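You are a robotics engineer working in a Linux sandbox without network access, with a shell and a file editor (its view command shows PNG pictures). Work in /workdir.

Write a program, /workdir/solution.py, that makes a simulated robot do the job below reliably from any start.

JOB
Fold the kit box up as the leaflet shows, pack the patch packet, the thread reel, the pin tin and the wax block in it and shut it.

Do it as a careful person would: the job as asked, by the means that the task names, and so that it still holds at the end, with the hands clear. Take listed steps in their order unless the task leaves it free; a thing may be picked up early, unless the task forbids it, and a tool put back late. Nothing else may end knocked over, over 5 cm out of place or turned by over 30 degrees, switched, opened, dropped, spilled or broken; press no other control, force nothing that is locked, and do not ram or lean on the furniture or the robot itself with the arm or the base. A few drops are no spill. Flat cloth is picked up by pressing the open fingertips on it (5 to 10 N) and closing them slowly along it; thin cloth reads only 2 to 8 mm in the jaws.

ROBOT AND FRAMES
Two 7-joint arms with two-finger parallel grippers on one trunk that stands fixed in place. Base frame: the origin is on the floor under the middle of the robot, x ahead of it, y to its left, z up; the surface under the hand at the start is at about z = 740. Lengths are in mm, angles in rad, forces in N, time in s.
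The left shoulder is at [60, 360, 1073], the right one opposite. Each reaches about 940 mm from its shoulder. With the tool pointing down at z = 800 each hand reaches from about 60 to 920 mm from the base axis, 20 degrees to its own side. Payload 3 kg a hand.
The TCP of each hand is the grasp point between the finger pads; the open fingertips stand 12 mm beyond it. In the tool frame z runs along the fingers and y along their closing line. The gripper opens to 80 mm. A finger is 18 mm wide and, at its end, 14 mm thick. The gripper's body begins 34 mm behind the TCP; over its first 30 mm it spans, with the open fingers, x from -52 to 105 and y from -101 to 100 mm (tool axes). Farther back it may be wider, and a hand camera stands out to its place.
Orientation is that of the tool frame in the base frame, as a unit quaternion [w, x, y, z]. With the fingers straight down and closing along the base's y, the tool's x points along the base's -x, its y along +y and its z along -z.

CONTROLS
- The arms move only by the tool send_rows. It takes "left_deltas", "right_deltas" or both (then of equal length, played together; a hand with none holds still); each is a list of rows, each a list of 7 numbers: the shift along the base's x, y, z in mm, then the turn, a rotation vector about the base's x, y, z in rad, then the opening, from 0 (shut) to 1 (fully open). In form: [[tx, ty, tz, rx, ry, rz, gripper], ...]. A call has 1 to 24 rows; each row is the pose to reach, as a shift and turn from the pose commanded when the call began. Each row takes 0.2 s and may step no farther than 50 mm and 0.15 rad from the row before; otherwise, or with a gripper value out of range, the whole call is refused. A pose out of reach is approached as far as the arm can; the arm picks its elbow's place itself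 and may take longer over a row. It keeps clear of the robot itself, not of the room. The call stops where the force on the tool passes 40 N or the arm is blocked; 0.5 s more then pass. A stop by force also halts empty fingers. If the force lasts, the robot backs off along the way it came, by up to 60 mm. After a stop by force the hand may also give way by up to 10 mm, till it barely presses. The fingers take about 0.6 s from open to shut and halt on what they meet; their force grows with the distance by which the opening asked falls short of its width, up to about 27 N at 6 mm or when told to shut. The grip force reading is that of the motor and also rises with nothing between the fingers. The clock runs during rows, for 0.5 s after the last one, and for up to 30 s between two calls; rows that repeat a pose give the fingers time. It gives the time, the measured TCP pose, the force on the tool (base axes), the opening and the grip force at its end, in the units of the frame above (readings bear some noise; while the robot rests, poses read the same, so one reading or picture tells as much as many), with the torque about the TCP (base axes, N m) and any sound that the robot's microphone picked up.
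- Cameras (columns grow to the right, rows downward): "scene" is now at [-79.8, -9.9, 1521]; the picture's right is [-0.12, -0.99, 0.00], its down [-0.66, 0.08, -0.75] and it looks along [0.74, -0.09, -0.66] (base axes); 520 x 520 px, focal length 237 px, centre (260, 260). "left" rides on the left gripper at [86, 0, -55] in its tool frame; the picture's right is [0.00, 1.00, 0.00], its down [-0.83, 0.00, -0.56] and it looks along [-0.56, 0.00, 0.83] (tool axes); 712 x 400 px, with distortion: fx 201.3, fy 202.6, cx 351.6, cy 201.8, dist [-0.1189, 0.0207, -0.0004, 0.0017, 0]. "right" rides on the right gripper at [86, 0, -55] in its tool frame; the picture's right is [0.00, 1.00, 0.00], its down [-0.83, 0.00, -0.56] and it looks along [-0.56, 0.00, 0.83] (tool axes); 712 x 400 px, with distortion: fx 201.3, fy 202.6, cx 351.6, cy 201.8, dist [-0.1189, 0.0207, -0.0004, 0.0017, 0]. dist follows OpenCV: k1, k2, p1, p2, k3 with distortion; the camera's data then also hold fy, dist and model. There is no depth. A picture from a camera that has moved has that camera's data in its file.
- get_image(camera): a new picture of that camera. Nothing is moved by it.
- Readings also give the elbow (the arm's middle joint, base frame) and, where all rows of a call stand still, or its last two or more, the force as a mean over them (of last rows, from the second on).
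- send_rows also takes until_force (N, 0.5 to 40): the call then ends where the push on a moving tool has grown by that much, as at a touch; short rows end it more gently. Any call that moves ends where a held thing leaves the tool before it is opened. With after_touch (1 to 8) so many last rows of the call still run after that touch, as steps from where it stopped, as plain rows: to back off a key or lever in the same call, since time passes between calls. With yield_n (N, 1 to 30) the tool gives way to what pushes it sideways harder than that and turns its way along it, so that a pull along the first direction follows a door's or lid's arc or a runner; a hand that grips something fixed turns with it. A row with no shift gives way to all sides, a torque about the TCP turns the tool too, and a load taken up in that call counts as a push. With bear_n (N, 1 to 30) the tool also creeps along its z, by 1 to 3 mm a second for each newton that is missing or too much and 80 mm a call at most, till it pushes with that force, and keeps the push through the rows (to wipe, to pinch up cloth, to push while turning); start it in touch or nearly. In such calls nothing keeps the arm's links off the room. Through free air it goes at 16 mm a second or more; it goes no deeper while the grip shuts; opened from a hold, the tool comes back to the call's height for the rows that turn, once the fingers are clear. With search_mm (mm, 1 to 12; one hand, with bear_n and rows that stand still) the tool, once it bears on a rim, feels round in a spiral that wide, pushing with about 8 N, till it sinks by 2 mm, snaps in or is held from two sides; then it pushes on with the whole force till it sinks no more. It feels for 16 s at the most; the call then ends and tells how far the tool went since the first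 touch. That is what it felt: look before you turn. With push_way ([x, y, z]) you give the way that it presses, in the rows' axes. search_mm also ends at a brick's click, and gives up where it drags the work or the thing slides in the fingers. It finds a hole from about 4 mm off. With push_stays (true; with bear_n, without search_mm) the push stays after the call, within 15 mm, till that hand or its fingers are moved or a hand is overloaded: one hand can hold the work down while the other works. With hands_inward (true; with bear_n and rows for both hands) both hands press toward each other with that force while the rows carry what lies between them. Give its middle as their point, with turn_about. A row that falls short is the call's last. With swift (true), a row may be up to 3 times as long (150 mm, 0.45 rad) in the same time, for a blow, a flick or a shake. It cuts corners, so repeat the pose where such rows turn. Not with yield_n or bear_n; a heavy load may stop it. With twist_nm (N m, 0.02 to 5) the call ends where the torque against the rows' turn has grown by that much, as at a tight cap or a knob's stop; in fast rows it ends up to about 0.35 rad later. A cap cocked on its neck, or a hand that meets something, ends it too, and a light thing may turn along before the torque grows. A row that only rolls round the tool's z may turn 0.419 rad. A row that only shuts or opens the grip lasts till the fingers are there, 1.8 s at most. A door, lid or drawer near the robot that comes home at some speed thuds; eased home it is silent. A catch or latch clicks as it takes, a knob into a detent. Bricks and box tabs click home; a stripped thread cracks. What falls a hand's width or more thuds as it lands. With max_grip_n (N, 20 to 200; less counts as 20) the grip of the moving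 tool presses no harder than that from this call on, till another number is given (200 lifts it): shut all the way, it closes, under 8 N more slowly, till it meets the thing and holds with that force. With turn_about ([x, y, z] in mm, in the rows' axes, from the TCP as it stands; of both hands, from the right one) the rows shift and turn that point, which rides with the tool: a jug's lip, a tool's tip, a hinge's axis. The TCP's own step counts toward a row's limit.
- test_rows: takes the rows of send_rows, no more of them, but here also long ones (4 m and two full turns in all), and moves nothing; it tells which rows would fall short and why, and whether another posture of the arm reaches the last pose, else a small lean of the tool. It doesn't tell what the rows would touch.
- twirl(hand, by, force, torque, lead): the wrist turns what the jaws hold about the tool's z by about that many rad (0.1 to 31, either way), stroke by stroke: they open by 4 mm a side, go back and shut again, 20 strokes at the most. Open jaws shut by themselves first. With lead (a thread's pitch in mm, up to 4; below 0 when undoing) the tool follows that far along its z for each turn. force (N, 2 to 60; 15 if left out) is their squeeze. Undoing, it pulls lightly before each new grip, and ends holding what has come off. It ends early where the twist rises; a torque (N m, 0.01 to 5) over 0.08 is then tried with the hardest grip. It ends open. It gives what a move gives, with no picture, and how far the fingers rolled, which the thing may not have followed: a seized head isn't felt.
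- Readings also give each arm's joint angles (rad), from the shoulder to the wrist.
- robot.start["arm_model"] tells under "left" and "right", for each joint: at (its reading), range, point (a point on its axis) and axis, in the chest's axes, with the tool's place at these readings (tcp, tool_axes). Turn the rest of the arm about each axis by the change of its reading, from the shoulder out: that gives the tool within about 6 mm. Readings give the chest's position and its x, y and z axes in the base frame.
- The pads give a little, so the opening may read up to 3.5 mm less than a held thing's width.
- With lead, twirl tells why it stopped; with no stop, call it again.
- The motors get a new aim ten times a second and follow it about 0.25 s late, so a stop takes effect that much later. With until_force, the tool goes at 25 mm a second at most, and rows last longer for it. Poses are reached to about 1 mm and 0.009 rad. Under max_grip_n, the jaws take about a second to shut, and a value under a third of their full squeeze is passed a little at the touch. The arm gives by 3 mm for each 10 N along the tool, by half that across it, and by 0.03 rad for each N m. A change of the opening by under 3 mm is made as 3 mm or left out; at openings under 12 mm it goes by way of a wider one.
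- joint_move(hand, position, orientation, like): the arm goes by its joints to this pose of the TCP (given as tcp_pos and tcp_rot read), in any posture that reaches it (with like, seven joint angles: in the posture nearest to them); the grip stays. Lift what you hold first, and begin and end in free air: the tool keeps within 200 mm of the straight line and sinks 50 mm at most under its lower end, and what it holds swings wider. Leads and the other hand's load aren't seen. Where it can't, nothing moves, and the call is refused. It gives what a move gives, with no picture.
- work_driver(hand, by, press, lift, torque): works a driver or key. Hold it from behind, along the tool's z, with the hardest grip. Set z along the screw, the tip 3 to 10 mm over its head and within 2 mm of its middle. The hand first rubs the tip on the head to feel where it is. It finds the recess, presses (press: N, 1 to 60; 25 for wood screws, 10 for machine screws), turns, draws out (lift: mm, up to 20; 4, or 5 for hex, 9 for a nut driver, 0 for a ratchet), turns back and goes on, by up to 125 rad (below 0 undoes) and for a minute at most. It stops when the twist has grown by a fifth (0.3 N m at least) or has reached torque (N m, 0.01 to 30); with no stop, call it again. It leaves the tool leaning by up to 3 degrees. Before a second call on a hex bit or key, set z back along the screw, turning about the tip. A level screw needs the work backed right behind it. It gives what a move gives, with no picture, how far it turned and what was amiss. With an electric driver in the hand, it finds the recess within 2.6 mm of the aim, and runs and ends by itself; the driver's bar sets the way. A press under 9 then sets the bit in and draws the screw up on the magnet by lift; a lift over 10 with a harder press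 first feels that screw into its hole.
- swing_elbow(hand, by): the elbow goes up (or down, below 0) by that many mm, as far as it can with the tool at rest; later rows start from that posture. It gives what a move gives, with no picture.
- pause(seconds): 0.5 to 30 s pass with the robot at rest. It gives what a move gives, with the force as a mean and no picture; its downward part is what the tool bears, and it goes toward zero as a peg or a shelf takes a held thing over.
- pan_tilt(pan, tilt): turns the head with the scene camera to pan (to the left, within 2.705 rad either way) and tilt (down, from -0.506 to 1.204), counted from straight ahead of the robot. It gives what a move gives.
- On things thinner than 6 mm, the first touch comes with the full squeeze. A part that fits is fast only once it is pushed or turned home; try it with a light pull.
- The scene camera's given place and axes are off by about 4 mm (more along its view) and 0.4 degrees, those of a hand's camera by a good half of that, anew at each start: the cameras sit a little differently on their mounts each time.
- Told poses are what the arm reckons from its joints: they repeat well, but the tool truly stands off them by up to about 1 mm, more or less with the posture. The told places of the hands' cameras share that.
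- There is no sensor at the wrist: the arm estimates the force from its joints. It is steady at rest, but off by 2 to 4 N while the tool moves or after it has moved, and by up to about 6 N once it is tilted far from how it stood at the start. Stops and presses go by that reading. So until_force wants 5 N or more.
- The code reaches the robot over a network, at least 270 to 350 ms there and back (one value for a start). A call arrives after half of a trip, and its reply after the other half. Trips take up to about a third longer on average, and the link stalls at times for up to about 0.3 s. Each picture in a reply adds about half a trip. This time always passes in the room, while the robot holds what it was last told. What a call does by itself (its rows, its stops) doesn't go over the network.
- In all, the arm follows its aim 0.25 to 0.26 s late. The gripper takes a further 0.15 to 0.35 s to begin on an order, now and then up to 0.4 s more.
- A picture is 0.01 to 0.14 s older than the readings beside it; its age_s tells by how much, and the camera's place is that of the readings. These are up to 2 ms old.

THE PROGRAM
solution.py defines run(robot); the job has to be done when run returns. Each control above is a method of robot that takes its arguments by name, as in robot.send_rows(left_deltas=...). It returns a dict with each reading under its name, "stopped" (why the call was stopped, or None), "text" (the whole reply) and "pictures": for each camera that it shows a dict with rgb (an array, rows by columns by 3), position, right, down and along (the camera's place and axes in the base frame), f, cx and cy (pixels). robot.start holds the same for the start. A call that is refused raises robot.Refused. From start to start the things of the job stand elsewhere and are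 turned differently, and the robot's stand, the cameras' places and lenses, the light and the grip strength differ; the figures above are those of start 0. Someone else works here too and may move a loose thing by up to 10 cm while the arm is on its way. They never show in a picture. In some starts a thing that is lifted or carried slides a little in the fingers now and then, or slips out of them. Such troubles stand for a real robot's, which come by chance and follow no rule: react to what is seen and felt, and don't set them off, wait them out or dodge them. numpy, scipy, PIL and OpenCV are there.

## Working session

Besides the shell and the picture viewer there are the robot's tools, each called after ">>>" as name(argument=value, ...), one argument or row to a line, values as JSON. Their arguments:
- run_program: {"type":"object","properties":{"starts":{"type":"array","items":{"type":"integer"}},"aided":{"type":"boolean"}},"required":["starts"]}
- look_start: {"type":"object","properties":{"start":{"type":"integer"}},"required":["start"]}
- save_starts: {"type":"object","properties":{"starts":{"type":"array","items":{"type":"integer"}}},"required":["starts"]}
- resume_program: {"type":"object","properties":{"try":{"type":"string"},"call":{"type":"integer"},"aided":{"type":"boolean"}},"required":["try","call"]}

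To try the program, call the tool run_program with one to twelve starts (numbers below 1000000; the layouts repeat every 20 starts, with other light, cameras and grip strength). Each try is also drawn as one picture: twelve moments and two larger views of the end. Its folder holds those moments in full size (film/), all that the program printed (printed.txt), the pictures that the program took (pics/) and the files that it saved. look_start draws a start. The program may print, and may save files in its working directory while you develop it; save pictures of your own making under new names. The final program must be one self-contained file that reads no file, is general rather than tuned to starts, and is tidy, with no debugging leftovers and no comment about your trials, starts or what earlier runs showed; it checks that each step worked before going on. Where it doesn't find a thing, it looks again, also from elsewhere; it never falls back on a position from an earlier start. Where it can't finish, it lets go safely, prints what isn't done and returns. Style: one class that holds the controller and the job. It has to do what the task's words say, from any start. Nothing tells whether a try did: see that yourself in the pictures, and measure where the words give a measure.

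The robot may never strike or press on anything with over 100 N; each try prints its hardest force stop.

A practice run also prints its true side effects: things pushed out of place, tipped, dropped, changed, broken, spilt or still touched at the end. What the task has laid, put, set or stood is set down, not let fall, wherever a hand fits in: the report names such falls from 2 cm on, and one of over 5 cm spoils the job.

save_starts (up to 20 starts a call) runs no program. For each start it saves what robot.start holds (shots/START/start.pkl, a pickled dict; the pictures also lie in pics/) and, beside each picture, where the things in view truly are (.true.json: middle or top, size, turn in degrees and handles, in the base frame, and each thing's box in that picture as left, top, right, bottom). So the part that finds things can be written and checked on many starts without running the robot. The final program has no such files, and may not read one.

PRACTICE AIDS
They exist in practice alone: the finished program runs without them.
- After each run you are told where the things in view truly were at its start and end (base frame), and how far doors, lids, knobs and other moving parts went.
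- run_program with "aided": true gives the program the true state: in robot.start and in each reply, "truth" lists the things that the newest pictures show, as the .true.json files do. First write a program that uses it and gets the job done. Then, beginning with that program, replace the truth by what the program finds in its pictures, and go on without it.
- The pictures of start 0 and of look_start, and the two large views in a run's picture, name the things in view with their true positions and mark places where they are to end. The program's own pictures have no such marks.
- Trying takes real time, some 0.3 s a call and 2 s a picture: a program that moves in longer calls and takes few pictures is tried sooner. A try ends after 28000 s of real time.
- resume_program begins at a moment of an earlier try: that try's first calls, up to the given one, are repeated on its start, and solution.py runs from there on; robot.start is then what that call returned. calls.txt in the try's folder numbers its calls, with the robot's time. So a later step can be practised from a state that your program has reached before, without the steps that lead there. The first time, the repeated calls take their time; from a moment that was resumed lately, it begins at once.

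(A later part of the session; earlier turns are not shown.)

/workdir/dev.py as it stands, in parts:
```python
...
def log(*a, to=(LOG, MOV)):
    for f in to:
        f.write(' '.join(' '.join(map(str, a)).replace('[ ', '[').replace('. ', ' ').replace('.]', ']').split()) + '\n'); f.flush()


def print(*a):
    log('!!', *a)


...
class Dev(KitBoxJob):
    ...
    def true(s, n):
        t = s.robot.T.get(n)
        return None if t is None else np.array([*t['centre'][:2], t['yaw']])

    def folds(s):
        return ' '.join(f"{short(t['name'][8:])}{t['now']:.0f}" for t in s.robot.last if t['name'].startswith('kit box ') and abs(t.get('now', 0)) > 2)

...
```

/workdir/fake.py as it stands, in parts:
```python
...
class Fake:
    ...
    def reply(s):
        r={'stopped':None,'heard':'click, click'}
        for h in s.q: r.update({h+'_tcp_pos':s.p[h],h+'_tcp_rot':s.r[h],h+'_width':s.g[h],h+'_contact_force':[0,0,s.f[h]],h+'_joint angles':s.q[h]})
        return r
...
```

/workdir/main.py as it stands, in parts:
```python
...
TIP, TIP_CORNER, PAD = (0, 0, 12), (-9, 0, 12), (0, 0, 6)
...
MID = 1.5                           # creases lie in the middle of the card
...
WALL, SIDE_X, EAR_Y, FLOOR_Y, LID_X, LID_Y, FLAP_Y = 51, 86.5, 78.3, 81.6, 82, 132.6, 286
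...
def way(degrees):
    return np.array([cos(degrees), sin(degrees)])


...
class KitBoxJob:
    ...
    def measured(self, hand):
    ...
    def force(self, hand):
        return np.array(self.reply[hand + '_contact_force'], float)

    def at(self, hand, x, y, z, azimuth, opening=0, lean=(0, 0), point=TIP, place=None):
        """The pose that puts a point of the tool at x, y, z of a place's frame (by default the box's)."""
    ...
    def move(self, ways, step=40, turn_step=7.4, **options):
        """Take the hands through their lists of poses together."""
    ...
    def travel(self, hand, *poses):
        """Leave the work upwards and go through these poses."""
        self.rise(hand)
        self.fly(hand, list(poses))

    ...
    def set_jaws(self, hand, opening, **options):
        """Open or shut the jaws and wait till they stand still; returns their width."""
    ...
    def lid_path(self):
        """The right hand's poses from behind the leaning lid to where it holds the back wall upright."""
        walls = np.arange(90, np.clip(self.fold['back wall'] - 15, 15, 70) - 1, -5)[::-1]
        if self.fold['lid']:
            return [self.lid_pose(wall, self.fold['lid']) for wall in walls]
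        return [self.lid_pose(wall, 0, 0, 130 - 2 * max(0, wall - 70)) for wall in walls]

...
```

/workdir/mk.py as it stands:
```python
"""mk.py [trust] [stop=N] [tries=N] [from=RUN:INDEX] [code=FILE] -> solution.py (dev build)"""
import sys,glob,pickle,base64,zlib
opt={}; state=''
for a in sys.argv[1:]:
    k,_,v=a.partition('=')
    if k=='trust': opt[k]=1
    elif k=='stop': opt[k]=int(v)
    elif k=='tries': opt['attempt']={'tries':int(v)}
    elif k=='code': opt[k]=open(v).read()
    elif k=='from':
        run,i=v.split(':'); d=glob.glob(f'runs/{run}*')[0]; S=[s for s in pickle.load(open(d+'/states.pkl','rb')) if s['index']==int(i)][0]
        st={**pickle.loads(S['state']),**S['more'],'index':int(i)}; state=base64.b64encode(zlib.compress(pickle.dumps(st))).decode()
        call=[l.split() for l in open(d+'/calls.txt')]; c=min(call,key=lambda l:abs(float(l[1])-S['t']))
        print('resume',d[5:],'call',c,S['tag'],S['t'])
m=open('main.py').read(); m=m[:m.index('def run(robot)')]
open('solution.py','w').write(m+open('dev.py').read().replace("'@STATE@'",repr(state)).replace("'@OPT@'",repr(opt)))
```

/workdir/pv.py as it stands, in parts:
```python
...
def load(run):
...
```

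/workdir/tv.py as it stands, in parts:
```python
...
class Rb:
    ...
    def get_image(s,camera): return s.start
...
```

```bash
cd /workdir && sed -n 1200,1570p main.py
```

```text
            if angle <= 90:
                return finger(length * cos(angle) + MID * sin(angle) + off,
                              max(5, MID + length * sin(angle) - 9.5), share)
            return finger(radius * cos(angle) + MID * sin(angle), MID + radius * sin(angle) - MID * cos(angle), share)

        first = np.clip(self.fold[panel] - 14, 15, 75)
        self.travel(hand, self.changed(pushing(first, 12), 90), self.changed(pushing(first, 12), rise=9))
        slow = 12 if top > 150 else 3
        self.move({hand: [pushing(first, 7)] + [pushing(angle) for angle in np.arange(top - 18, first, -7)[::-1]]
                   + [pushing(angle) for angle in np.linspace(top - 16, top, slow)]}, 8)
        if seconds:
            self.robot.pause(seconds=seconds)
        self.move({hand: [pushing(angle) for angle in np.arange(top, 90, -10)]
                   + [finger(25, radius), finger(45, radius), finger(45, 90)]}, 14)
        self.travel(hand, finger(45, 130))

    def slide_box(self, hand, x, y, azimuth, station, play):
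        """Slide the box to a station by an upright panel that the hand has pinched."""
        start, first = self.box, self.aim[hand][3]
        poses = []
        for share in np.linspace(0, 1, 12):
            place = between(start, station, share)
            poses.append(self.at(hand, x, y, 23, azimuth, place=place))
            poses[-1][3] = first + place[2] - start[2]
        self.move({hand: poses}, 15, 4)
        self.box = np.array(station, float)
        self.set_jaws(hand, play)
        self.gripped[hand] = None
        self.rise(hand, 130)
        self.look(hand)
        if np.abs(self.box - station)[:2].max() > 30 or abs(wrap(self.box[2] - station[2])) > 8:
            raise RuntimeError('the box has not come along')

    def swing_ear(self, side, end, top):
        """Fold a side's ear at the front (-1) or back (1) end with the flank of the left fingers."""
        s = SIGN[side]
        flip = 90 - 90 * s + 90 * (end + 1)

        def flank(angle, z=17, off=0):
            along, outward = np.array([-s * sin(angle), end * cos(angle)]), np.array([s * cos(angle), end * sin(angle)])
            held = np.clip(angle, -25, 140)
            half = 9 * cos(angle - held) + FINGER * abs(sin(angle - held))
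            pose = self.at(L, *((s * 88, end * EAR_Y) + 44 * along + (MID + half + off) * outward), z,
                           flip + s * end * 60)
            pose[3] += s * end * (held - 60)
            return pose

        first = np.clip(self.fold[f'{side} {"front" if end < 0 else "back"} ear'], -45, 60)
        self.travel(L, flank(first, HOVER, 20))
        self.move({L: [flank(first, off=20)]}, 25)
        self.move({L: [flank(first, off=6)] + [flank(angle) for angle in np.arange(top, first, -7)[::-1]]}, 7)
        self.move({L: [flank(angle) for angle in np.linspace(top, 78, 11)]
                   + [flank(78, off=10), flank(78, 85, 10)]}, 25)

    def nudge_side(self, side):
        """Push a side back upright; folding its ear has drawn it out."""
        s = SIGN[side]

        def beside(gap, z):
            return self.at(L, s * (88 + FINGER + gap), -50, z, 90 - 180 * s)

        self.fly(L, [beside(25, 85), beside(25, 36), beside(10, 36)], 25)
        self.move({L: [beside(-2.5, 36)] * 2}, 2)
        self.move({L: [beside(15, 36), beside(15, HOVER)]}, 25)

    def lock_tabs(self, x):
        """Bring the inner wall's tabs over their slots with the left jaws and press them home with the palm."""
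        def astride(y, z, opening):
            return self.at(L, x, y, z, 0, opening)

        def press(opening, *depths):
            self.set_jaws(L, opening)
            for depth in depths:
                z = self.measured(L)[2] - TIP[2] - TABLE - depth
                self.move({L: [astride(-EAR_Y - depth / 4, z, opening)] * 2}, 2, until_force=40)
            self.move({L: [astride(-EAR_Y, 13, opening)]}, 4)

        self.move({L: [astride(y, 13, opening) for y, opening in np.linspace((-71, 28), (-EAR_Y, 13), 5)]})
        # Shut jaws draw the tabs in but hold the wall fast; eased to about its thickness, they only guide it.
        for play in (-0.7, -0.1, -1.6, -1, -2.4, -0.4, -3.2, -1.3, -2, -2.8):
            if self.clicks < 2:
                self.set_jaws(L, 0, max_grip_n=200)
                press(FRONT_THICKNESS + play, 12, 14, 15.5)
                press(14, 10, 14)
        self.set_jaws(L, 40)
        self.travel(L, astride(-60, 150, 80))
        if not self.clicks:
            raise RuntimeError('the tabs have not clicked in')

    def lid_pose(self, wall, lid, bite=1, distance=38):
        """The right hand behind the lid at these two angles, its tip so far from the lid's crease."""
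        crease, length = (FLOOR_Y, MID) + WALL * way(wall), LID + MID
        lean = np.clip(172 - wall - lid, -3, 45)
        if wall + lid + lean < 90:
            y, z = crease + (length - bite) * way(wall + lid) - (length - distance) * way(90 - lean)
        else:
            y, z = crease + distance * way(wall + lid) + (MID - bite) * way(wall + lid - 90)
        return self.at(R, 0, y, z, 90, 0, (0, lean), TIP_CORNER)

    def press_front(self):
        """Hold the tray down by its front wall, with the left hand leaning out of the lid's way."""
        self.travel(R, self.at(R, 0, 400, 200, 90, 0, (0, 20)))
        self.travel(L, self.at(L, 0, -40 - self.fold['lid'], 200, 270, 80))
        self.look(L)
        self.pin(L, 0, -81, 270, 0, (0, -43), z=55, force=14)

    def lid_path(self):
        """The right hand's poses from behind the leaning lid to where it holds the back wall upright."""
        walls = np.arange(90, np.clip(self.fold['back wall'] - 15, 15, 70) - 1, -5)[::-1]
        if self.fold['lid']:
            return [self.lid_pose(wall, self.fold['lid']) for wall in walls]
        return [self.lid_pose(wall, 0, 0, 130 - 2 * max(0, wall - 70)) for wall in walls]

    def stand_lid(self):
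        self.travel(R, self.at(R, 0, 330, 170, 90, 0, (0, 30)), self.at(R, 0, 330, 60, 90, 0, (0, 45), TIP_CORNER))
        self.move({R: self.lid_path()}, 20)
        self.move({R: [self.lid_pose(90, self.fold['lid'] + 2)]}, 10)

    # ---- The steps ----

    def turn_box(self):
        """Raise the right side and slide the box by it to where both arms reach it."""
        right_works = (self.box[2] % 360 > 172 and self.reaches(L, self.at(L, -20, -105, 3, 180))
                       and self.reaches(R, self.at(R, 165, 55, 0, 90)))
        hand, end = (R, 1) if right_works else (L, -1)
        if self.fold['right side'] < LIFTED:
            self.set_up(hand, (165, 45 * end, 90 * end), -25, -45 * end, 180)
            self.lift_edge(hand, 'right side', (0, 45 * end), 90 * end)
        self.set_up(hand, (165, 55 * end, 90 * end), -20, -105 * end, 180, 80)
        self.push_over(hand, 'right side', (0, 55 * end), 90 * end, 100)
        self.check(hand, 'right side', (0, 90), (30, 90))

        def astride(share, z=22):
            return self.at(hand, SIDE_X + 16 * share, 55 * end, z, 90 * end, 80 * share)

        # The pin eases before the jaws shut, so that the two arms do not strain against each other.
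        other = OTHER[hand]
        self.move({other: [self.changed(self.aim[other], self.measured(other)[2] - TIP[2] - TABLE, rise=-2.5)]}, 2)
        self.fly(hand, [astride(1, 90), astride(1)], 25)
        self.gripped[hand] = 'right side'
        self.move({hand: [astride(share) for share in (*np.linspace(1, 0.18, 14), 0)]})
        if not 0.5 < self.set_jaws(hand, 0) < 6:
            raise RuntimeError('the right side is not in the fingers')
        self.rest(other)
        self.slide_box(hand, SIDE_X, 55 * end, 90 * end, FRONT_STATION, 80)
        self.rest(hand)

    def fold_side(self, side):
        panel, s = side + ' side', SIGN[side]
        if self.fold[panel] < LIFTED:
            self.set_up(L, (165 * s, -45, 270), -25 * s, 45, 0)
            self.lift_edge(L, panel, (0, -45), 270)
        self.set_up(L, (145 * s, -55, 270), 0, 105, 0, 80)
        again = self.fold[panel] > 70
        self.push_over(L, panel, (0, -55), 270, 170 if again else 164, 25 if again else 15, (0, -6))
        self.fold.update({side + ' front ear': -36, side + ' back ear': -36})
        self.check(L, panel, (0, 120), (88, 104))

    def fold_ear(self, side, end):
        panel = f'{side} {"front" if end < 0 else "back"} ear'
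        if end < 0:
            self.set_up(L, (60 * SIGN[side], -90, 270), 0, 165, 0, 80)
        else:
            self.set_up(L, (60 * SIGN[side], 40, 270), 0, 305, 90, 80, (0, 8))
        self.swing_ear(side, end, (162 if end < 0 else 165) + (6 if self.fold[panel] > 60 else 0))
        if end < 0:
            self.nudge_side(side)
        self.travel(L, self.at(L, 40 * SIGN[side], -40 if end < 0 else 90, 130, 270))
        self.fold[side + ' side'] = 90
        self.check(L, panel, (-50, 120), (74, 100))

    def fold_front(self):
        """Raise the front wall and roll its top and inner wall over the ears till the tabs click in."""
        x = 18
        self.set_up(L, (x, -220, 0), -55, 95, 180, 80)
        if self.fold['inner wall'] < LIFTED:
            self.lift_edge(L, 'inner wall', (x, 0), 0, last=60)

        def rolling(wall, roll):
            total = wall + roll
            top = (-FLOOR_Y, MID) + WALL * way(180 - wall) + 6.7 * way(180 - wall - 0.55 * roll)
            reach = 48.2 if total <= 90 else 38.2 if total <= 180 else np.interp(total, (180, 240), (24.2, 41))
            y, z = top + reach * way(180 - total) + MID * way(270 - total)
            y, z = y - (FINGER if total <= 180 else 0), max(5, z - 10) if total <= 90 else z
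            opening = 42 if total < 180 else y + 86.1
            return self.at(L, x, y - opening / 2, z, 0, opening)

        def astride(y, z, opening):
            return self.at(L, x, y, z, 0, opening)

        def righting(wall, opening, lean, rise=0):
            y, z = (-FLOOR_Y, MID + rise) + 40 * way(180 - wall) + 4.5 * way(270 - wall)
            return self.at(L, x, y, z, 0, opening, (0, -lean), (0, opening / 2, TIP[2]))

        stages = [(0, 10), (0, 30), (10, 45), (40, 50), (65, 52), (85, 55), (91, 70), (91, 89), (90, 110),
                  (90, 130), (90, 150)]
        if self.fold['front wall'] < 30:
            self.travel(L, astride(-235, 90, 42), astride(-235, 14, 42))
            self.move({L: [astride(-230, 5, 42), rolling(*stages[0])]}, 4)
        else:
            # A wall that has sprung back is stood up with the outer finger first.
            stages = stages[8:]
            self.travel(L, righting(25, 80, 28, 90), righting(25, 80, 28))
            self.move({L: [righting(wall, 80, 28) for wall in range(30, 94, 7)]
                       + [righting(93, opening, 28) for opening in (70, 60, 50, 42, 42)]}, 5)
            self.move({L: [rolling(*stages[0])]}, 3, 3)
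        self.fold.update({'front wall': 52, 'wall top': 25, 'inner wall': 77})
        for a, b in zip(stages, stages[1:]):
            self.move({L: [rolling(*angles) for angles in np.linspace(a, b, 5)[1:]]}, 5)
        self.rise(R)
        self.lock_tabs(x)
        self.fold.update({'wall top': 87, 'inner wall': 93, 'left front ear': 90, 'right front ear': 90})
        self.check(L, 'front wall', (0, 110), (82, 98))

    def draw_box_on(self):
        """Slide the box by its front wall to where both arms reach its lid."""
        self.rest(R)
        self.travel(L, self.at(L, 0, -EAR_Y, 130, 0, 40))
        self.look(L)
        self.fly(L, [self.at(L, 0, -EAR_Y, z, 0, 40) for z in (80, 22)], 20)
        self.gripped[L] = 'front wall'
        if not 5 < self.set_jaws(L, 0) < 14:
            raise RuntimeError('the front wall is not in the fingers')
        self.slide_box(L, 0, -EAR_Y, 0, BACK_STATION, 40)

    def fold_wing(self, side):
        panel, s = side + ' lid wing', SIGN[side]
        if self.fold[panel] < LIFTED:
            self.set_up(L, (151 * s, 200, 270), -30 * s, 288, 90 + 90 * s, 0, (-12 if s > 0 else 4, 0))
            self.lift_edge(L, panel, (0, 200), 270)
        self.set_up(L, (140 * s, 202, 270), 0, 308, 90, 80, (0, 10))
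        self.push_over(L, panel, (0, 202), 270, 172, 12 if self.fold[panel] > 70 else 0, (0, -10))
        self.check(L, panel, (0, 130), (88, 115))

    def fold_flap(self):
        """Crease the flap to short of square, so that it will spring against the inner wall and hold."""
        spot, pin = (-30, 355, 180), (20, 165, 270, 0, (0, -15))
        if self.fold['lid flap'] < LIFTED:
            self.set_up(R, spot, *pin)
            self.lift_edge(R, 'lid flap', (-30, 0), 180)
        self.set_up(R, spot, *pin)
        top = 142 + (2 * (72 - self.fold['lid flap']) if self.fold['lid flap'] > 55 else 0)
        self.push_over(R, 'lid flap', (0, 0), 90, top, 0, (0, 10), face=9)
        self.stand_by(L, self.aim[L])
        self.travel(R, self.at(R, 40, 250, 130, 180, 80))
        self.check(R, 'lid flap', (0, 110), (60, 100))

    def fold_back_wall(self):
        """Raise the lid by its left wing, then stand the back wall upright; it stays leaning back."""
        def on_wing(angle, opening=0, off=0):
            y, z = (FLOOR_Y, MID) + 140 * way(angle) + 21 * way(angle + 90) + off * way(angle + 52)
            return self.at(R, -LID_X, y, z, 90, opening, (0, 38 - angle))

        self.rise(L)
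        self.press_front()
        if self.fold['back wall'] < 15:
            self.fly(R, [on_wing(0, 30, 110), on_wing(0, 30, 40)])
            self.move({R: [on_wing(0, 30)]}, 10)
            self.gripped[R] = 'left lid wing'
            if not 0.5 < self.set_jaws(R, 0) < 6:
                raise RuntimeError('the wing is not in the fingers')
            self.move({R: [on_wing(angle) for angle in np.linspace(3, 60, 16)]}, 12)
            self.move({R: [on_wing(angle) for angle in np.linspace(55, 28, 6)]}, 20)
            self.set_jaws(R, 30)
            self.gripped[R] = None
            self.move({R: [on_wing(28, 30, 90)]}, 20)
            self.fold['back wall'] = 27
        self.stand_lid()
        self.robot.pause(seconds=10)
        self.move({R: self.lid_path()[::-1] + [self.at(R, 0, 330, 60, 90, 0, (0, 45), TIP_CORNER)]}, 20)
        self.travel(R, self.at(R, 0, 400, 200, 90, 0, (0, 20)))
        self.travel(L, self.at(L, -110, 40, 170, 270))
        self.check(L, 'back wall', (0, 90), (30, 90))

    def shut(self):
        """Swing the lid down, tuck its flap in behind the inner wall and press it home."""
        def tucking(y, z):
            return self.at(L, 0, y, max(z, 66), 270, 0, (0, -28), TIP_CORNER)

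        def on_flap(lid, flap, off=0):
            crease = (FLOOR_Y, MID + WALL) + LID * way(90 + lid)
            return tucking(*(crease + 29 * way(90 + lid + flap) + (MID + off) * way(lid + flap)))

        self.press_front()
        self.stand_lid()
        lids = np.linspace(self.fold['lid'] + 5, 56, 11)
        self.fold.update({'back wall': 52, 'lid': 42})      # how it springs back if it is let go
        self.move({R: [self.lid_pose(90, lid) for lid in lids]}, 4)
        self.pins[L] = False
        self.move({L: [self.at(L, 0, y, 62, 270, 0, (0, -43)) for y in (-84, -135)] + [on_flap(56, 50, 25)]}, 6)
        self.move({L: [on_flap(56, flap) for flap in range(50, 116, 5)]}, 4)
        angles = np.linspace((56, 115), (79, 108), 18)
        self.move({L: [on_flap(lid, flap) for lid, flap in angles],
                   R: [self.lid_pose(90, lid, 1.5) for lid, _ in angles]}, 8)
        if np.linalg.norm(self.force(L)) > 14:
            raise RuntimeError('the flap is caught on the front wall')
        self.move({R: [self.lid_pose(90, 80, 2.5)]})
        self.move({L: [tucking(-80, 70), tucking(-110, 77), tucking(-140, 110)]}, 5)
        self.move({R: [self.lid_pose(90, lid, bite) for lid, bite in ((85, 3), (90, 3), (92, 5))]}, 1.5)
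        self.robot.pause(seconds=10)
        self.move({R: [self.lid_pose(90, 92, bite) for bite in (-3, -20)]}, 2)
        self.rest(R)
        self.robot.pause(seconds=5)
        self.travel(L, self.at(L, 0, -90, 200, 270, 80))
        view = self.view(L)
        if sum(self.find_thing([view], name, around(self.box, 130)) for name in THINGS) > 1:
            raise RuntimeError('the lid has sprung open')
        self.fold.update({'back wall': 89, 'lid flap': 87})
        self.travel(L, self.at(L, -20, -30, 150, 180, 80), self.at(L, -20, -30, 100, 180, 80))
        self.check(L, 'lid', (0, 96), (85, 100))

    # ---- The job ----

    def let_go(self):
        """Set down or release what the hands hold, and lift them clear."""
        for hand in (L, R):
            if self.gripped[hand] in THINGS and self.set_jaws(hand, 0) > 10:
                self.move({hand: [self.changed(self.aim[hand], 2)]}, 4, until_force=8)
            if self.gripped[hand] or 4 < self.reply[hand + '_width'] < 45:
                self.set_jaws(hand, min(80, self.reply[hand + '_width'] + (8 if self.gripped[hand] in THINGS else 30)))
                self.gripped[hand] = None
            self.move({hand: [self.changed(self.aim[hand], rise=20)]}, 4, until_force=25)
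            self.pins[hand] = False
            self.rise(hand, 130)

    def attempt(self, step, *arguments, tries=5):
        """Do a step; where it goes wrong, let go and begin it anew. Tells whether it got done."""
        troubles = (RuntimeError, ValueError, cv2.error, self.robot.Refused)
        for _ in range(tries):
            try:
                self.unwind()
                step(*arguments)
                return True
            except troubles as trouble:
                print(f'{step.__name__} {" ".join(map(str, arguments))}: {trouble}')
                try:
                    self.let_go()
                except troubles as trouble:
                    print(f'letting go: {trouble}')
        return False

    def steps(self):
        return [
            ('find the box', self.find_box),
            ('set up the right camera', self.calibrate, R),
            ('set up the left camera', self.calibrate, L),
            ('clear the table', self.clear_table),
            ('turn the box', self.turn_box),
            *((f'fold the {side} side', self.fold_side, side) for side in (L, R)),
            *((f'fold the {side} front ear', self.fold_ear, side, -1) for side in (L, R)),
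            ('fold the front wall', self.fold_front),
            ('clear the way on', self.clear_table),
            ('draw the box on', self.draw_box_on),
            *((f'fold the {side} back ear', self.fold_ear, side, 1) for side in (R, L)),
            *((f'fold the {side} wing', self.fold_wing, side) for side in (L, R)),
            ('fold the flap', self.fold_flap),
            ('fold the back wall', self.fold_back_wall),
            *((f'pack the {name}', self.pack, name) for name in THINGS),
            ('shut the lid', self.shut)]

    def run(self):
        steps = self.steps()
        while steps and self.attempt(*steps[0][1:]):
            steps.pop(0)
        for hand in (R, L):
            self.attempt(self.rest, hand, tries=2)
        print('Not done: ' + ', '.join(step[0] for step in steps) if steps else 'The box is packed and shut.')


def run(robot):
    KitBoxJob(robot).run()
```

```bash
cd /workdir && cat runs/091_start84/printed.txt; wc -l runs/091_start84/calls.txt; ls runs/091_start84/pics | wc -l; ls runs/091_start84/pics | tail -60 | tr '\n' ' '; echo; grep -n pause runs/091_start84/calls.txt; tail -150 runs/091_start84/calls.txt | head -110 | tr '\n' ';'
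```

```text
fold_back_wall : the back wall stands at 12 degrees
pack patch packet: the hand finds no room at the patch packet
pack patch packet: the hand finds no room at the patch packet
pack patch packet: the hand finds no room at the patch packet
pack patch packet: the hand finds no room at the patch packet
pack patch packet: the hand finds no room at the patch packet
Not done: pack the patch packet, pack the thread reel, pack the pin tin, pack the wax block, shut the lid
547 runs/091_start84/calls.txt
182
419_left.json 419_left.png 432_left.json 432_left.png 437_left.json 437_left.png 443_left.json 443_left.png 451_left.json 451_left.png 456_right.json 456_right.png 462_right.json 462_right.png 475_right.json 475_right.png 480_right.json 480_right.png 486_right.json 486_right.png 496_right.json 496_right.png 500_left.json 500_left.png 525_left.json 525_left.png 530_left.json 530_left.png 555_left.json 555_left.png 558_left.json 558_left.png 560_left.json 560_left.png 562_left.json 562_left.png 567_left.json 567_left.png 569_left.json 569_left.png 571_left.json 571_left.png 577_left.json 577_left.png 579_left.json 579_left.png 581_left.json 581_left.png 586_left.json 586_left.png 588_left.json 588_left.png 590_left.json 590_left.png 595_left.json 595_left.png 597_left.json 597_left.png 599_left.json 599_left.png 
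144:144 317.0 s pause
163:163 369.2 s pause
464:464 1019.8 s pause
493:493 1091.7 s pause
398 874.6 s send_rows;399 875.6 s send_rows;400 876.0 s get_image;401 878.2 s send_rows;402 879.7 s send_rows;403 881.8 s send_rows;404 885.4 s send_rows;405 885.8 s get_image;406 888.3 s send_rows;407 890.1 s send_rows;408 892.0 s send_rows;409 895.4 s send_rows;410 896.6 s send_rows;411 896.9 s get_image;412 898.9 s send_rows;413 899.9 s send_rows;414 902.6 s send_rows;415 904.1 s send_rows;416 907.9 s send_rows;417 909.8 s send_rows;418 913.6 s send_rows;419 918.2 s send_rows;420 920.0 s send_rows;421 922.0 s send_rows;422 923.1 s send_rows;423 923.4 s get_image;424 925.5 s send_rows;425 927.0 s send_rows;426 929.0 s send_rows;427 930.1 s send_rows;428 930.4 s get_image;429 931.8 s send_rows;430 933.7 s send_rows;431 935.5 s send_rows;432 938.9 s send_rows;433 940.0 s send_rows;434 940.3 s get_image;435 944.4 s send_rows;436 949.6 s send_rows;437 953.4 s send_rows;438 954.5 s send_rows;439 955.6 s send_rows;440 957.2 s send_rows;441 958.6 s send_rows;442 960.8 s send_rows;443 964.3 s send_rows;444 964.7 s get_image;445 969.1 s send_rows;446 970.6 s send_rows;447 970.9 s get_image;448 973.3 s send_rows;449 976.0 s send_rows;450 978.0 s send_rows;451 981.5 s send_rows;452 982.5 s send_rows;453 984.8 s send_rows;454 986.5 s send_rows;455 988.2 s send_rows;456 989.5 s send_rows;457 993.5 s send_rows;458 995.8 s send_rows;459 997.2 s send_rows;460 999.1 s send_rows;461 1001.4 s send_rows;462 1006.8 s send_rows;463 1008.9 s send_rows;464 1019.8 s pause;465 1025.1 s send_rows;466 1026.3 s send_rows;467 1028.0 s send_rows;468 1029.7 s send_rows;469 1031.0 s send_rows;470 1033.0 s send_rows;471 1033.3 s get_image;472 1036.2 s send_rows;473 1038.0 s send_rows;474 1039.0 s send_rows;475 1040.7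 s send_rows;476 1041.1 s get_image;477 1045.3 s send_rows;478 1047.9 s send_rows;479 1050.1 s send_rows;480 1053.6 s send_rows;481 1054.8 s send_rows;482 1057.3 s send_rows;483 1058.9 s send_rows;484 1060.7 s send_rows;485 1062.0 s send_rows;486 1066.2 s send_rows;487 1068.2 s send_rows;488 1069.9 s send_rows;489 1071.8 s send_rows;490 1074.2 s send_rows;491 1078.9 s send_rows;492 1080.9 s send_rows;493 1091.7 s pause;494 1097.8 s send_rows;495 1099.1 s send_rows;496 1100.7 s send_rows;497 1102.4 s send_rows;498 1103.6 s send_rows;499 1106.4 s send_rows;500 1106.8 s get_image;501 1111.5 s send_rows;502 1115.8 s send_rows;503 1116.2 s get_image;504 1118.2 s send_rows;505 1118.5 s get_image;506 1121.4 s send_rows;507 1121.8 s get_image;
```

View /workdir/runs/091_start84/film.png

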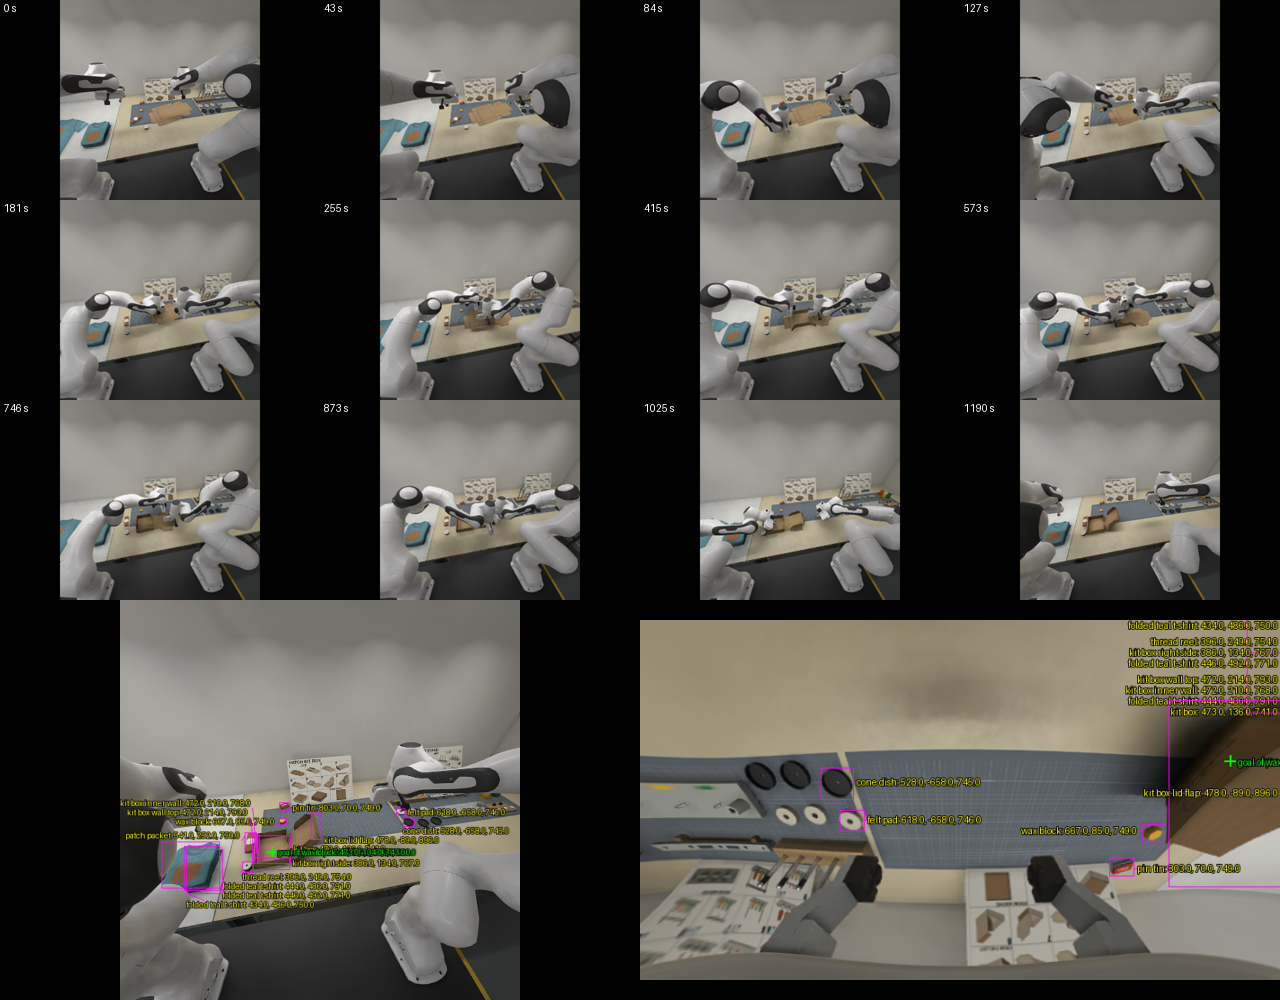

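```bash
cd /workdir && python3 -c "
from PIL import Image, ImageDraw
d='runs/091_start84/pics/'
n=['496_right','500_left','525_left','530_left','555_left','558_left']
W=Image.new('RGB',(712*2,400*3))
for i,k in enumerate(n):
    im=Image.open(d+k+'.png').convert('RGB'); ImageDraw.Draw(im).text((5,5),k,fill='yellow'); W.paste(im,(712*(i%2),400*(i//2)))
W.save('v/a.png')
import json
for k in n: print(k, json.load(open(d+k+'.json'))['position'] if 'position' in json.load(open(d+k+'.json')) else json.load(open(d+k+'.json')))
"
```

```text
496_right [525.2, -204.0, 936.0]
500_left [479.3, 171.9, 1005.8]
525_left [587.7, 95.8, 977.2]
530_left [476.7, 174.2, 1006.8]
555_left [584.4, 186.4, 976.0]
558_left [386.5, 253.8, 1096.1]
```

View /workdir/v/a.png

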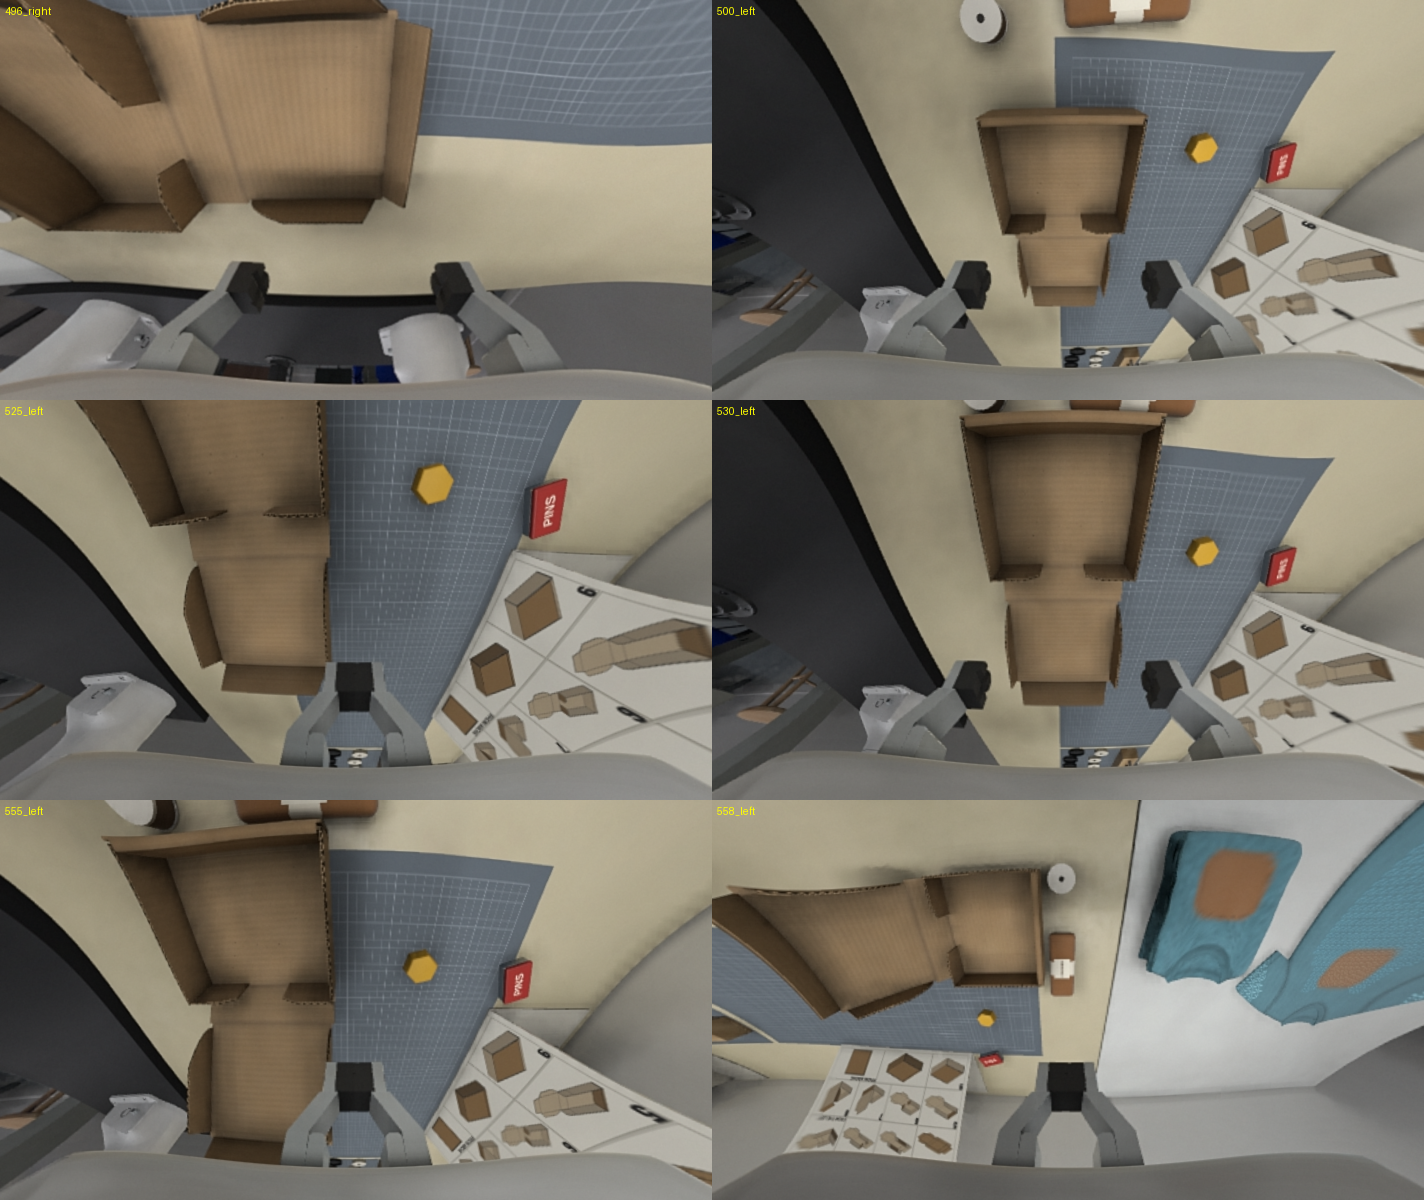

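```bash
cd /workdir && cat > c84.py <<'EOF'
m = self.measured(R)
log('R', m, self.force(R), 'L', self.measured(L), self.force(L))
yaw = m[3] - 90
self.box = np.array([480., 47., yaw])
def on_wing(angle, opening=0, off=0):
    y, z = (FLOOR_Y, MID) + 140 * way(angle) + 21 * way(angle + 90) + off * way(angle + 52)
    return self.at(R, -LID_X, y, z, 90, opening, (0, 38 - angle))
self.box[:2] += (m - on_wing(0))[:2]
self.aim[R][6] = 0
log('box', self.box)
def show(tag):
    self.robot.get_image(camera='scene')
    log(tag, self.true('kit box'), self.robot.T.get('kit box', {}).get('tilt'), self.folds())
    self.robot.get_image(camera='left')
    log(tag, self.true('kit box'), self.robot.T.get('kit box', {}).get('tilt'), self.folds())
show('gripped')
self.robot.get_image(camera='right')
self.gripped[R] = 'w'
self.pins[L] = True
self.move({R: [on_wing(angle) for angle in np.linspace(3, 60, 16)]}, 12)
show('up')
self.robot.get_image(camera='right')
self.move({R: [on_wing(angle) for angle in np.linspace(55, 28, 6)]}, 20)
self.set_jaws(R, 30)
self.gripped[R] = None
self.move({R: [on_wing(28, 30, 90)]}, 20)
show('let go')
self.fold['back wall'] = 27
self.travel(R, self.at(R, 0, 330, 170, 90, 0, (0, 30)), self.at(R, 0, 330, 60, 90, 0, (0, 45), TIP_CORNER))
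show('behind')
self.robot.get_image(camera='right')
P = self.lid_path()
for k in range(0, len(P), 3):
    self.move({R: P[k:k+3]}, 20)
show('stood')
EOF
python3 mk.py code=c84.py
```

```text
(no output)
```

>>> resume_program(
  try="091_start84",
  call=456,
  aided=true,
)

```text
start 84: the program ran to its end; ended at 1026 s after 24 calls; force stops 0; side effects: kit box front is still touched; kit box lid is still touched; picture: runs/092_start84/film.png
truly, at the start (base frame, mm): kit box middle [578.0, -199.0, 741.0], turned -168.0 degrees; patch packet middle [548.0, 143.0, 750.0], turned 126.0 degrees; kit box inside top [578.0, -200.0, 743.0], turned -168.0 degrees; thread reel middle [423.0, 37.0, 754.0], turned -85.0 degrees; pin tin middle [803.0, 70.0, 749.0], turned 112.0 degrees; wax block middle [667.0, 85.0, 749.0], turned 106.0 degrees; kit box right back ear middle [491.0, -327.0, 741.0], turned to 0.0 degrees (shut 90.0, open 0.0); kit box back wall middle [601.0, -303.0, 741.0], turned to -0.0 degrees (shut 90.0, open 0.0); kit box right side middle [468.0, -223.0, 741.0], turned to 0.0 degrees (shut 90.0, open 0.0); kit box right lid wing middle [524.0, -428.0, 741.0], turned to 0.0 degrees (shut 90.0, open 0.0); kit box lid middle [623.0, -403.0, 741.0], turned to 0.0 degrees (shut 90.0, open 0.0); kit box left back ear middle [710.0, -279.0, 741.0], turned to 0.0 degrees (shut 90.0, open 0.0); kit box left side middle [687.0, -175.0, 741.0], turned to 0.0 degrees (shut 90.0, open 0.0); kit box right front ear middle [445.0, -118.0, 741.0], turned to -0.0 degrees (shut 90.0, open 0.0); kit box left lid wing middle [723.0, -384.0, 741.0], turned to 0.0 degrees (shut 90.0, open 0.0); kit box front wall middle [555.0, -94.0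, 741.0], turned to -0.0 degrees (shut 90.0, open 0.0)
truly, at the end (base frame, mm): kit box middle [473.0, 48.0, 742.0], turned -178.0 degrees; patch packet middle [540.0, 240.0, 750.0], turned -174.0 degrees; kit box inside top [473.0, 47.0, 743.0], turned -178.0 degrees; thread reel middle [399.0, 220.0, 754.0], turned -86.0 degrees; pin tin middle [803.0, 70.0, 749.0], turned 112.0 degrees; wax block middle [667.0, 85.0, 749.0], turned 106.0 degrees; kit box wall top middle [471.0, 126.0, 793.0], turned to 89.2 degrees (shut 90.0, open 0.0); kit box lid middle [475.0, -33.0, 869.0], turned to 8.6 degrees (shut 90.0, open 0.0); kit box front wall middle [471.0, 130.0, 767.0], turned to 90.3 degrees (shut 90.0, open 0.0); kit box inner wall middle [471.0, 123.0, 767.0], turned to 90.0 degrees (shut 90.0, open 0.0); kit box lid flap middle [475.0, -9.0, 951.0], turned to 71.4 degrees (shut 90.0, open 0.0); kit box left lid wing middle [557.0, -11.0, 871.0], turned to 89.8 degrees (shut 90.0, open 0.0); kit box right lid wing middle [394.0, -16.0, 871.0], turned to 93.2 degrees (shut 90.0, open 0.0); kit box back wall middle [475.0, -36.0, 767.0], turned to 84.7 degrees (shut 90.0, open 0.0); kit box left side middle [560.0, 51.0, 767.0], turned to 89.2 degrees (shut 90.0, open 0.0); kit box right side middle [386.0, 46.0, 767.0], turned to 89.2 degrees (shut 90.0, open 0.0)
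truly, parts that move: kit box right back ear turns from 90 (shut) to 0 (open) degrees: 0 at the start, -68.5 to 172 on the way, 92.1 at the end; kit box back wall turns from 90 (shut) to 0 (open) degrees: -0 at the start, -1.9 to 84.7 on the way, 84.7 at the end; kit box right side turns from 90 (shut) to 0 (open) degrees: 0 at the start, 0 to 157.7 on the way, 89.2 at the end; kit box right lid wing turns from 90 (shut) to 0 (open) degrees: 0 at the start, 0 to 170.2 on the way, 93.2 at the end; kit box lid turns from 90 (shut) to 0 (open) degrees: 0 at the start, -4 to 9.1 on the way, 8.6 at the end; kit box left back ear turns from 90 (shut) to 0 (open) degrees: 0 at the start, -66.3 to 172 on the way, 90.7 at the end; kit box left side turns from 90 (shut) to 0 (open) degrees: 0 at the start, 0 to 157 on the way, 89.2 at the end; kit box right front ear turns from 90 (shut) to 0 (open) degrees: -0 at the start, -68.6 to 164.3 on the way, 89.7 at the end
```

```bash
cd /workdir && cp main.py solution.py; cat runs/092_start84/moves.txt; ls runs/092_start84/pics
```

```text
R [562 -180.3 772.3 270.9 0.9 -38 2.9] [2.1 -1.4 1.7] L [476.5 138.9 802.5 90.6 -0.7 43.1 0 ] [-2.9 1.6 8.6]
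box [476.2 47.3 180.9]
gripped [473 49 -178] 0 WT89 LLW89 FW90 IW90 LFE90 RFE90 LF71 LS89 RS89
gripped [473 49 -178] 0 WT89 LLW89 FW90 IW90 LFE90 RFE90 LF71 LS89 RS89
1003.2 <module>:20<<module>:75 l[-6.6 -80.7 53.7] e[-0.1 -0.2 0 ] F[2 -1 9] w0.0 g29 r[-83.3 137.8 133 ] e[-0.5 -0 -0.3] F[1 5 1] w2.9 g37 | [473 50 -178] WT89 LLW89 FW90 IW90 L7 LF71 LS89 LBE91 RS89 BW54
up [473 50 -178] 0 WT89 LLW89 FW90 IW90 L7 LF71 LS89 LBE91 RS89 BW54
up [473 50 -178] 0 WT89 LLW89 FW90 IW90 L7 LF71 LS89 LBE91 RS89 BW54
1007.0 <module>:23<<module>:75 l[-6.5 -80.6 53.6] e[-0.1 -0.1 -0.1] F[2 -5 7] w0.0 g28 r[-81.4 198.4 86.7] e[0.2 -1.2 0.9] F[-3 3 2] w2.9 g37 | [473 50 -178] WT89 LLW90 FW90 IW90 LFE90 L4 LF71 LS89 RS89 LBE91
1008.6 <module>:24<<module>:75 l[-6.7 -81.6 53.6] e[-0.2 -0.1 -0.1] F[2 -4 6] w0.0 g28 r[-81.6 197 86.1] e[0 -1.6 0.3] F[-1 -1 -0] w29.8 g0 | [473 49 -178] WT89 FW90 LLW90 IW90 LFE90 LF71 LS89 RS89 LBE91
1010.5 <module>:26<<module>:75 l[-6.7 -81.5 53.6] e[-0.2 0 -0.1] F[1 -3 5] w0.0 g29 r[-81.3 212.8 174 ] e[0.1 -1.4 -0.4] F[-2 0 -1] w29.8 g0 | [473 49 -178] WT89 FW90 IW90 LFE90 LS89 LLW90 RS89 LF71 LBE91
let go [473 49 -178] 0 WT89 FW90 IW90 LFE90 LS89 LLW90 RS89 LF71 LBE91
let go [473 49 -178] 0 WT89 FW90 IW90 LFE90 LS89 LLW90 RS89 LF71 LBE91
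1014.0 <module>:29<<module>:75 l[-6.7 -81.1 53.5] e[-0.2 0.4 -0.2] F[3 -3 7] w0.0 g29 r[ 3.3 336.6 52.9] e[0.4 -1.5 -0.7] F[-2 -2 -0] w0.0 g29 | [473 49 -178] WT89 FW90 IW90 LFE90 LF71 LS89 RS89 RLW93 LLW90
behind [473 49 -178] 0 WT89 FW90 IW90 LFE90 LF71 LS89 RS89 RLW93 LLW90
behind [473 49 -178] 0 WT89 FW90 IW90 LFE90 LF71 LS89 RS89 RLW93 LLW90
1017.8 <module>:34<<module>:75 l[-6.7 -81 53.5] e[-0.2 0.5 -0.2] F[4 -3 7] w0.0 g29 r[ 1.9 257 63.9] e[0.5 -1.7 -0.6] F[-2 -2 -1] w0.0 g29 | [473 49 -178] WT89 FW90 LF71 IW90 RLW93 LLW90 LS89 RS89 BW25
1019.2 <module>:34<<module>:75 l[-6.7 -81 53.5] e[-0.2 0.5 -0.2] F[4 -2 7] w0.0 g29 r[ 0.9 228.5 109 ] e[-0 -1.3 -0.9] F[-3 -2 0] w0.0 g29 | [473 49 -178] WT89 LF71 FW90 IW90 L4 RLW93 LLW90 LS89 RS89 BW37
1020.7 <module>:34<<module>:75 l[-6.7 -81 53.5] e[-0.2 0.5 -0.2] F[4 -2 7] w0.0 g29 r[ 0.8 193.6 142 ] e[0.5 -1.2 -0.5] F[-3 -2 -0] w0.0 g28 | [473 49 -178] WT89 FW90 LF71 IW90 L7 RLW93 LLW90 LS89 RS89 BW50
1022.1 <module>:34<<module>:75 l[-6.7 -81.1 53.5] e[-0.2 0.4 -0.2] F[3 -2 6] w0.0 g28 r[-0.8 152 164.3] e[-0.4 -1.1 -0.4] F[-2 -1 0] w0.0 g28 | [473 49 -178] WT89 FW90 IW90 LF71 L9 LLW90 RLW93 LS89 RS89 BW63
1023.6 <module>:34<<module>:75 l[-6.5 -82 53.4] e[0 0.5 -0.3] F[3 -2 7] w0.0 g28 r[-1.1 102.4 144.8] e[0.2 -1 -0.6] F[-2 -2 0] w0.0 g29 | [473 48 -178] WT89 L9 FW90 IW90 LF71 LLW90 RLW93 LS89 BW79 RS89
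1024.6 <module>:34<<module>:75 l[-6.6 -81.8 53.4] e[-0.1 0.7 -0.3] F[2 -3 6] w0.0 g29 r[-1.9 89.2 135.6] e[-0.3 -1 -0.5] F[-3 -1 -1] w0.0 g28 | [473 48 -178] WT89 L9 FW90 IW90 LF71 LLW90 RLW93 BW85 LS89 RS89
stood [473 48 -178] 0 WT89 L9 FW90 IW90 LF71 RLW93 BW85 LS89 RS89
stood [473 48 -178] 0 WT89 L9 FW90 IW90 LF71 LLW90 RLW93 BW85 LS89 RS89
512_scene.json
512_scene.png
513_left.json
513_left.png
514_right.json
514_right.png
516_scene.json
516_scene.png
517_left.json
517_left.png
518_right.json
518_right.png
522_scene.json
522_scene.png
523_left.json
523_left.png
525_scene.json
525_scene.png
526_left.json
526_left.png
527_right.json
527_right.png
534_scene.json
534_scene.png
535_left.json
535_left.png
```

```bash
cd /workdir && cat > c84.py <<'EOF'
log('R', self.measured(R), self.force(R), 'L', self.measured(L), self.force(L), self.reply['stopped'])
def show(tag):
    for c in ('scene', 'left', 'right'):
        self.robot.get_image(camera=c)
        log(tag, self.true('kit box'), self.robot.T.get('kit box', {}).get('tilt'), self.folds())
show('now')
log({n: (t.get('now'), t['centre']) for n, t in self.robot.T.items() if 'lid' in n or 'back wall' in n})
EOF
python3 mk.py code=c84.py
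```

```text
(no output)
```

>>> resume_program(
  try="091_start84",
  call=460,
  aided=true,
)

```text
start 84: the program ran to its end; ended at 1009 s after 3 calls; force stops 0; side effects: kit box front is still touched; picture: runs/093_start84/film.png
truly, at the start (base frame, mm): kit box middle [578.0, -199.0, 741.0], turned -168.0 degrees; patch packet middle [548.0, 143.0, 750.0], turned 126.0 degrees; kit box inside top [578.0, -200.0, 743.0], turned -168.0 degrees; thread reel middle [423.0, 37.0, 754.0], turned -85.0 degrees; pin tin middle [803.0, 70.0, 749.0], turned 112.0 degrees; wax block middle [667.0, 85.0, 749.0], turned 106.0 degrees; kit box right back ear middle [491.0, -327.0, 741.0], turned to 0.0 degrees (shut 90.0, open 0.0); kit box back wall middle [601.0, -303.0, 741.0], turned to -0.0 degrees (shut 90.0, open 0.0); kit box right side middle [468.0, -223.0, 741.0], turned to 0.0 degrees (shut 90.0, open 0.0); kit box right lid wing middle [524.0, -428.0, 741.0], turned to 0.0 degrees (shut 90.0, open 0.0); kit box lid middle [623.0, -403.0, 741.0], turned to 0.0 degrees (shut 90.0, open 0.0); kit box left back ear middle [710.0, -279.0, 741.0], turned to 0.0 degrees (shut 90.0, open 0.0); kit box left side middle [687.0, -175.0, 741.0], turned to 0.0 degrees (shut 90.0, open 0.0); kit box right front ear middle [445.0, -118.0, 741.0], turned to -0.0 degrees (shut 90.0, open 0.0); kit box left lid wing middle [723.0, -384.0, 741.0], turned to 0.0 degrees (shut 90.0, open 0.0); kit box front wall middle [555.0, -94.0, 741.0], turned to -0.0 degrees (shut 90.0, open 0.0)
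truly, at the end (base frame, mm): kit box middle [473.0, 49.0, 741.0], turned -178.0 degrees; patch packet middle [540.0, 240.0, 750.0], turned -174.0 degrees; kit box inside top [473.0, 47.0, 743.0], turned -178.0 degrees; thread reel middle [399.0, 220.0, 754.0], turned -86.0 degrees; pin tin middle [803.0, 70.0, 749.0], turned 112.0 degrees; wax block middle [667.0, 85.0, 749.0], turned 106.0 degrees; kit box wall top middle [471.0, 127.0, 793.0], turned to 89.3 degrees (shut 90.0, open 0.0); kit box front wall middle [471.0, 130.0, 767.0], turned to 90.4 degrees (shut 90.0, open 0.0); kit box inner wall middle [471.0, 123.0, 767.0], turned to 89.9 degrees (shut 90.0, open 0.0); kit box left side middle [560.0, 52.0, 767.0], turned to 89.2 degrees (shut 90.0, open 0.0); kit box left lid wing middle [561.0, -151.0, 795.0], turned to 89.5 degrees (shut 90.0, open 0.0); kit box right side middle [386.0, 47.0, 767.0], turned to 89.2 degrees (shut 90.0, open 0.0); kit box lid flap middle [481.0, -231.0, 816.0], turned to 71.1 degrees (shut 90.0, open 0.0); kit box lid middle [479.0, -156.0, 775.0], turned to -0.9 degrees (shut 90.0, open 0.0); kit box left back ear middle [534.0, -27.0, 767.0], turned to 90.7 degrees (shut 90.0, open 0.0); kit box right back ear middle [417.0, -30.0, 767.0], turned to 92.0 degrees (shut 90.0, open 0.0)
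truly, parts that move: kit box right back ear turns from 90 (shut) to 0 (open) degrees: 0 at the start, 0 to 92 on the way, 92 at the end; kit box back wall turns from 90 (shut) to 0 (open) degrees: -0 at the start, -0 to 54 on the way, 15.8 at the end; kit box right side turns from 90 (shut) to 0 (open) degrees: 0 at the start, 0 to 89.2 on the way, 89.2 at the end; kit box right lid wing turns from 90 (shut) to 0 (open) degrees: 0 at the start, 0 to 0 on the way, 0 at the end; kit box lid turns from 90 (shut) to 0 (open) degrees: 0 at the start, -0.9 to 6.7 on the way, -0.9 at the end; kit box left back ear turns from 90 (shut) to 0 (open) degrees: 0 at the start, 0 to 90.7 on the way, 90.7 at the end; kit box left side turns from 90 (shut) to 0 (open) degrees: 0 at the start, 0 to 89.2 on the way, 89.2 at the end; kit box right front ear turns from 90 (shut) to 0 (open) degrees: -0 at the start, -0 to -0 on the way, -0 at the end
```

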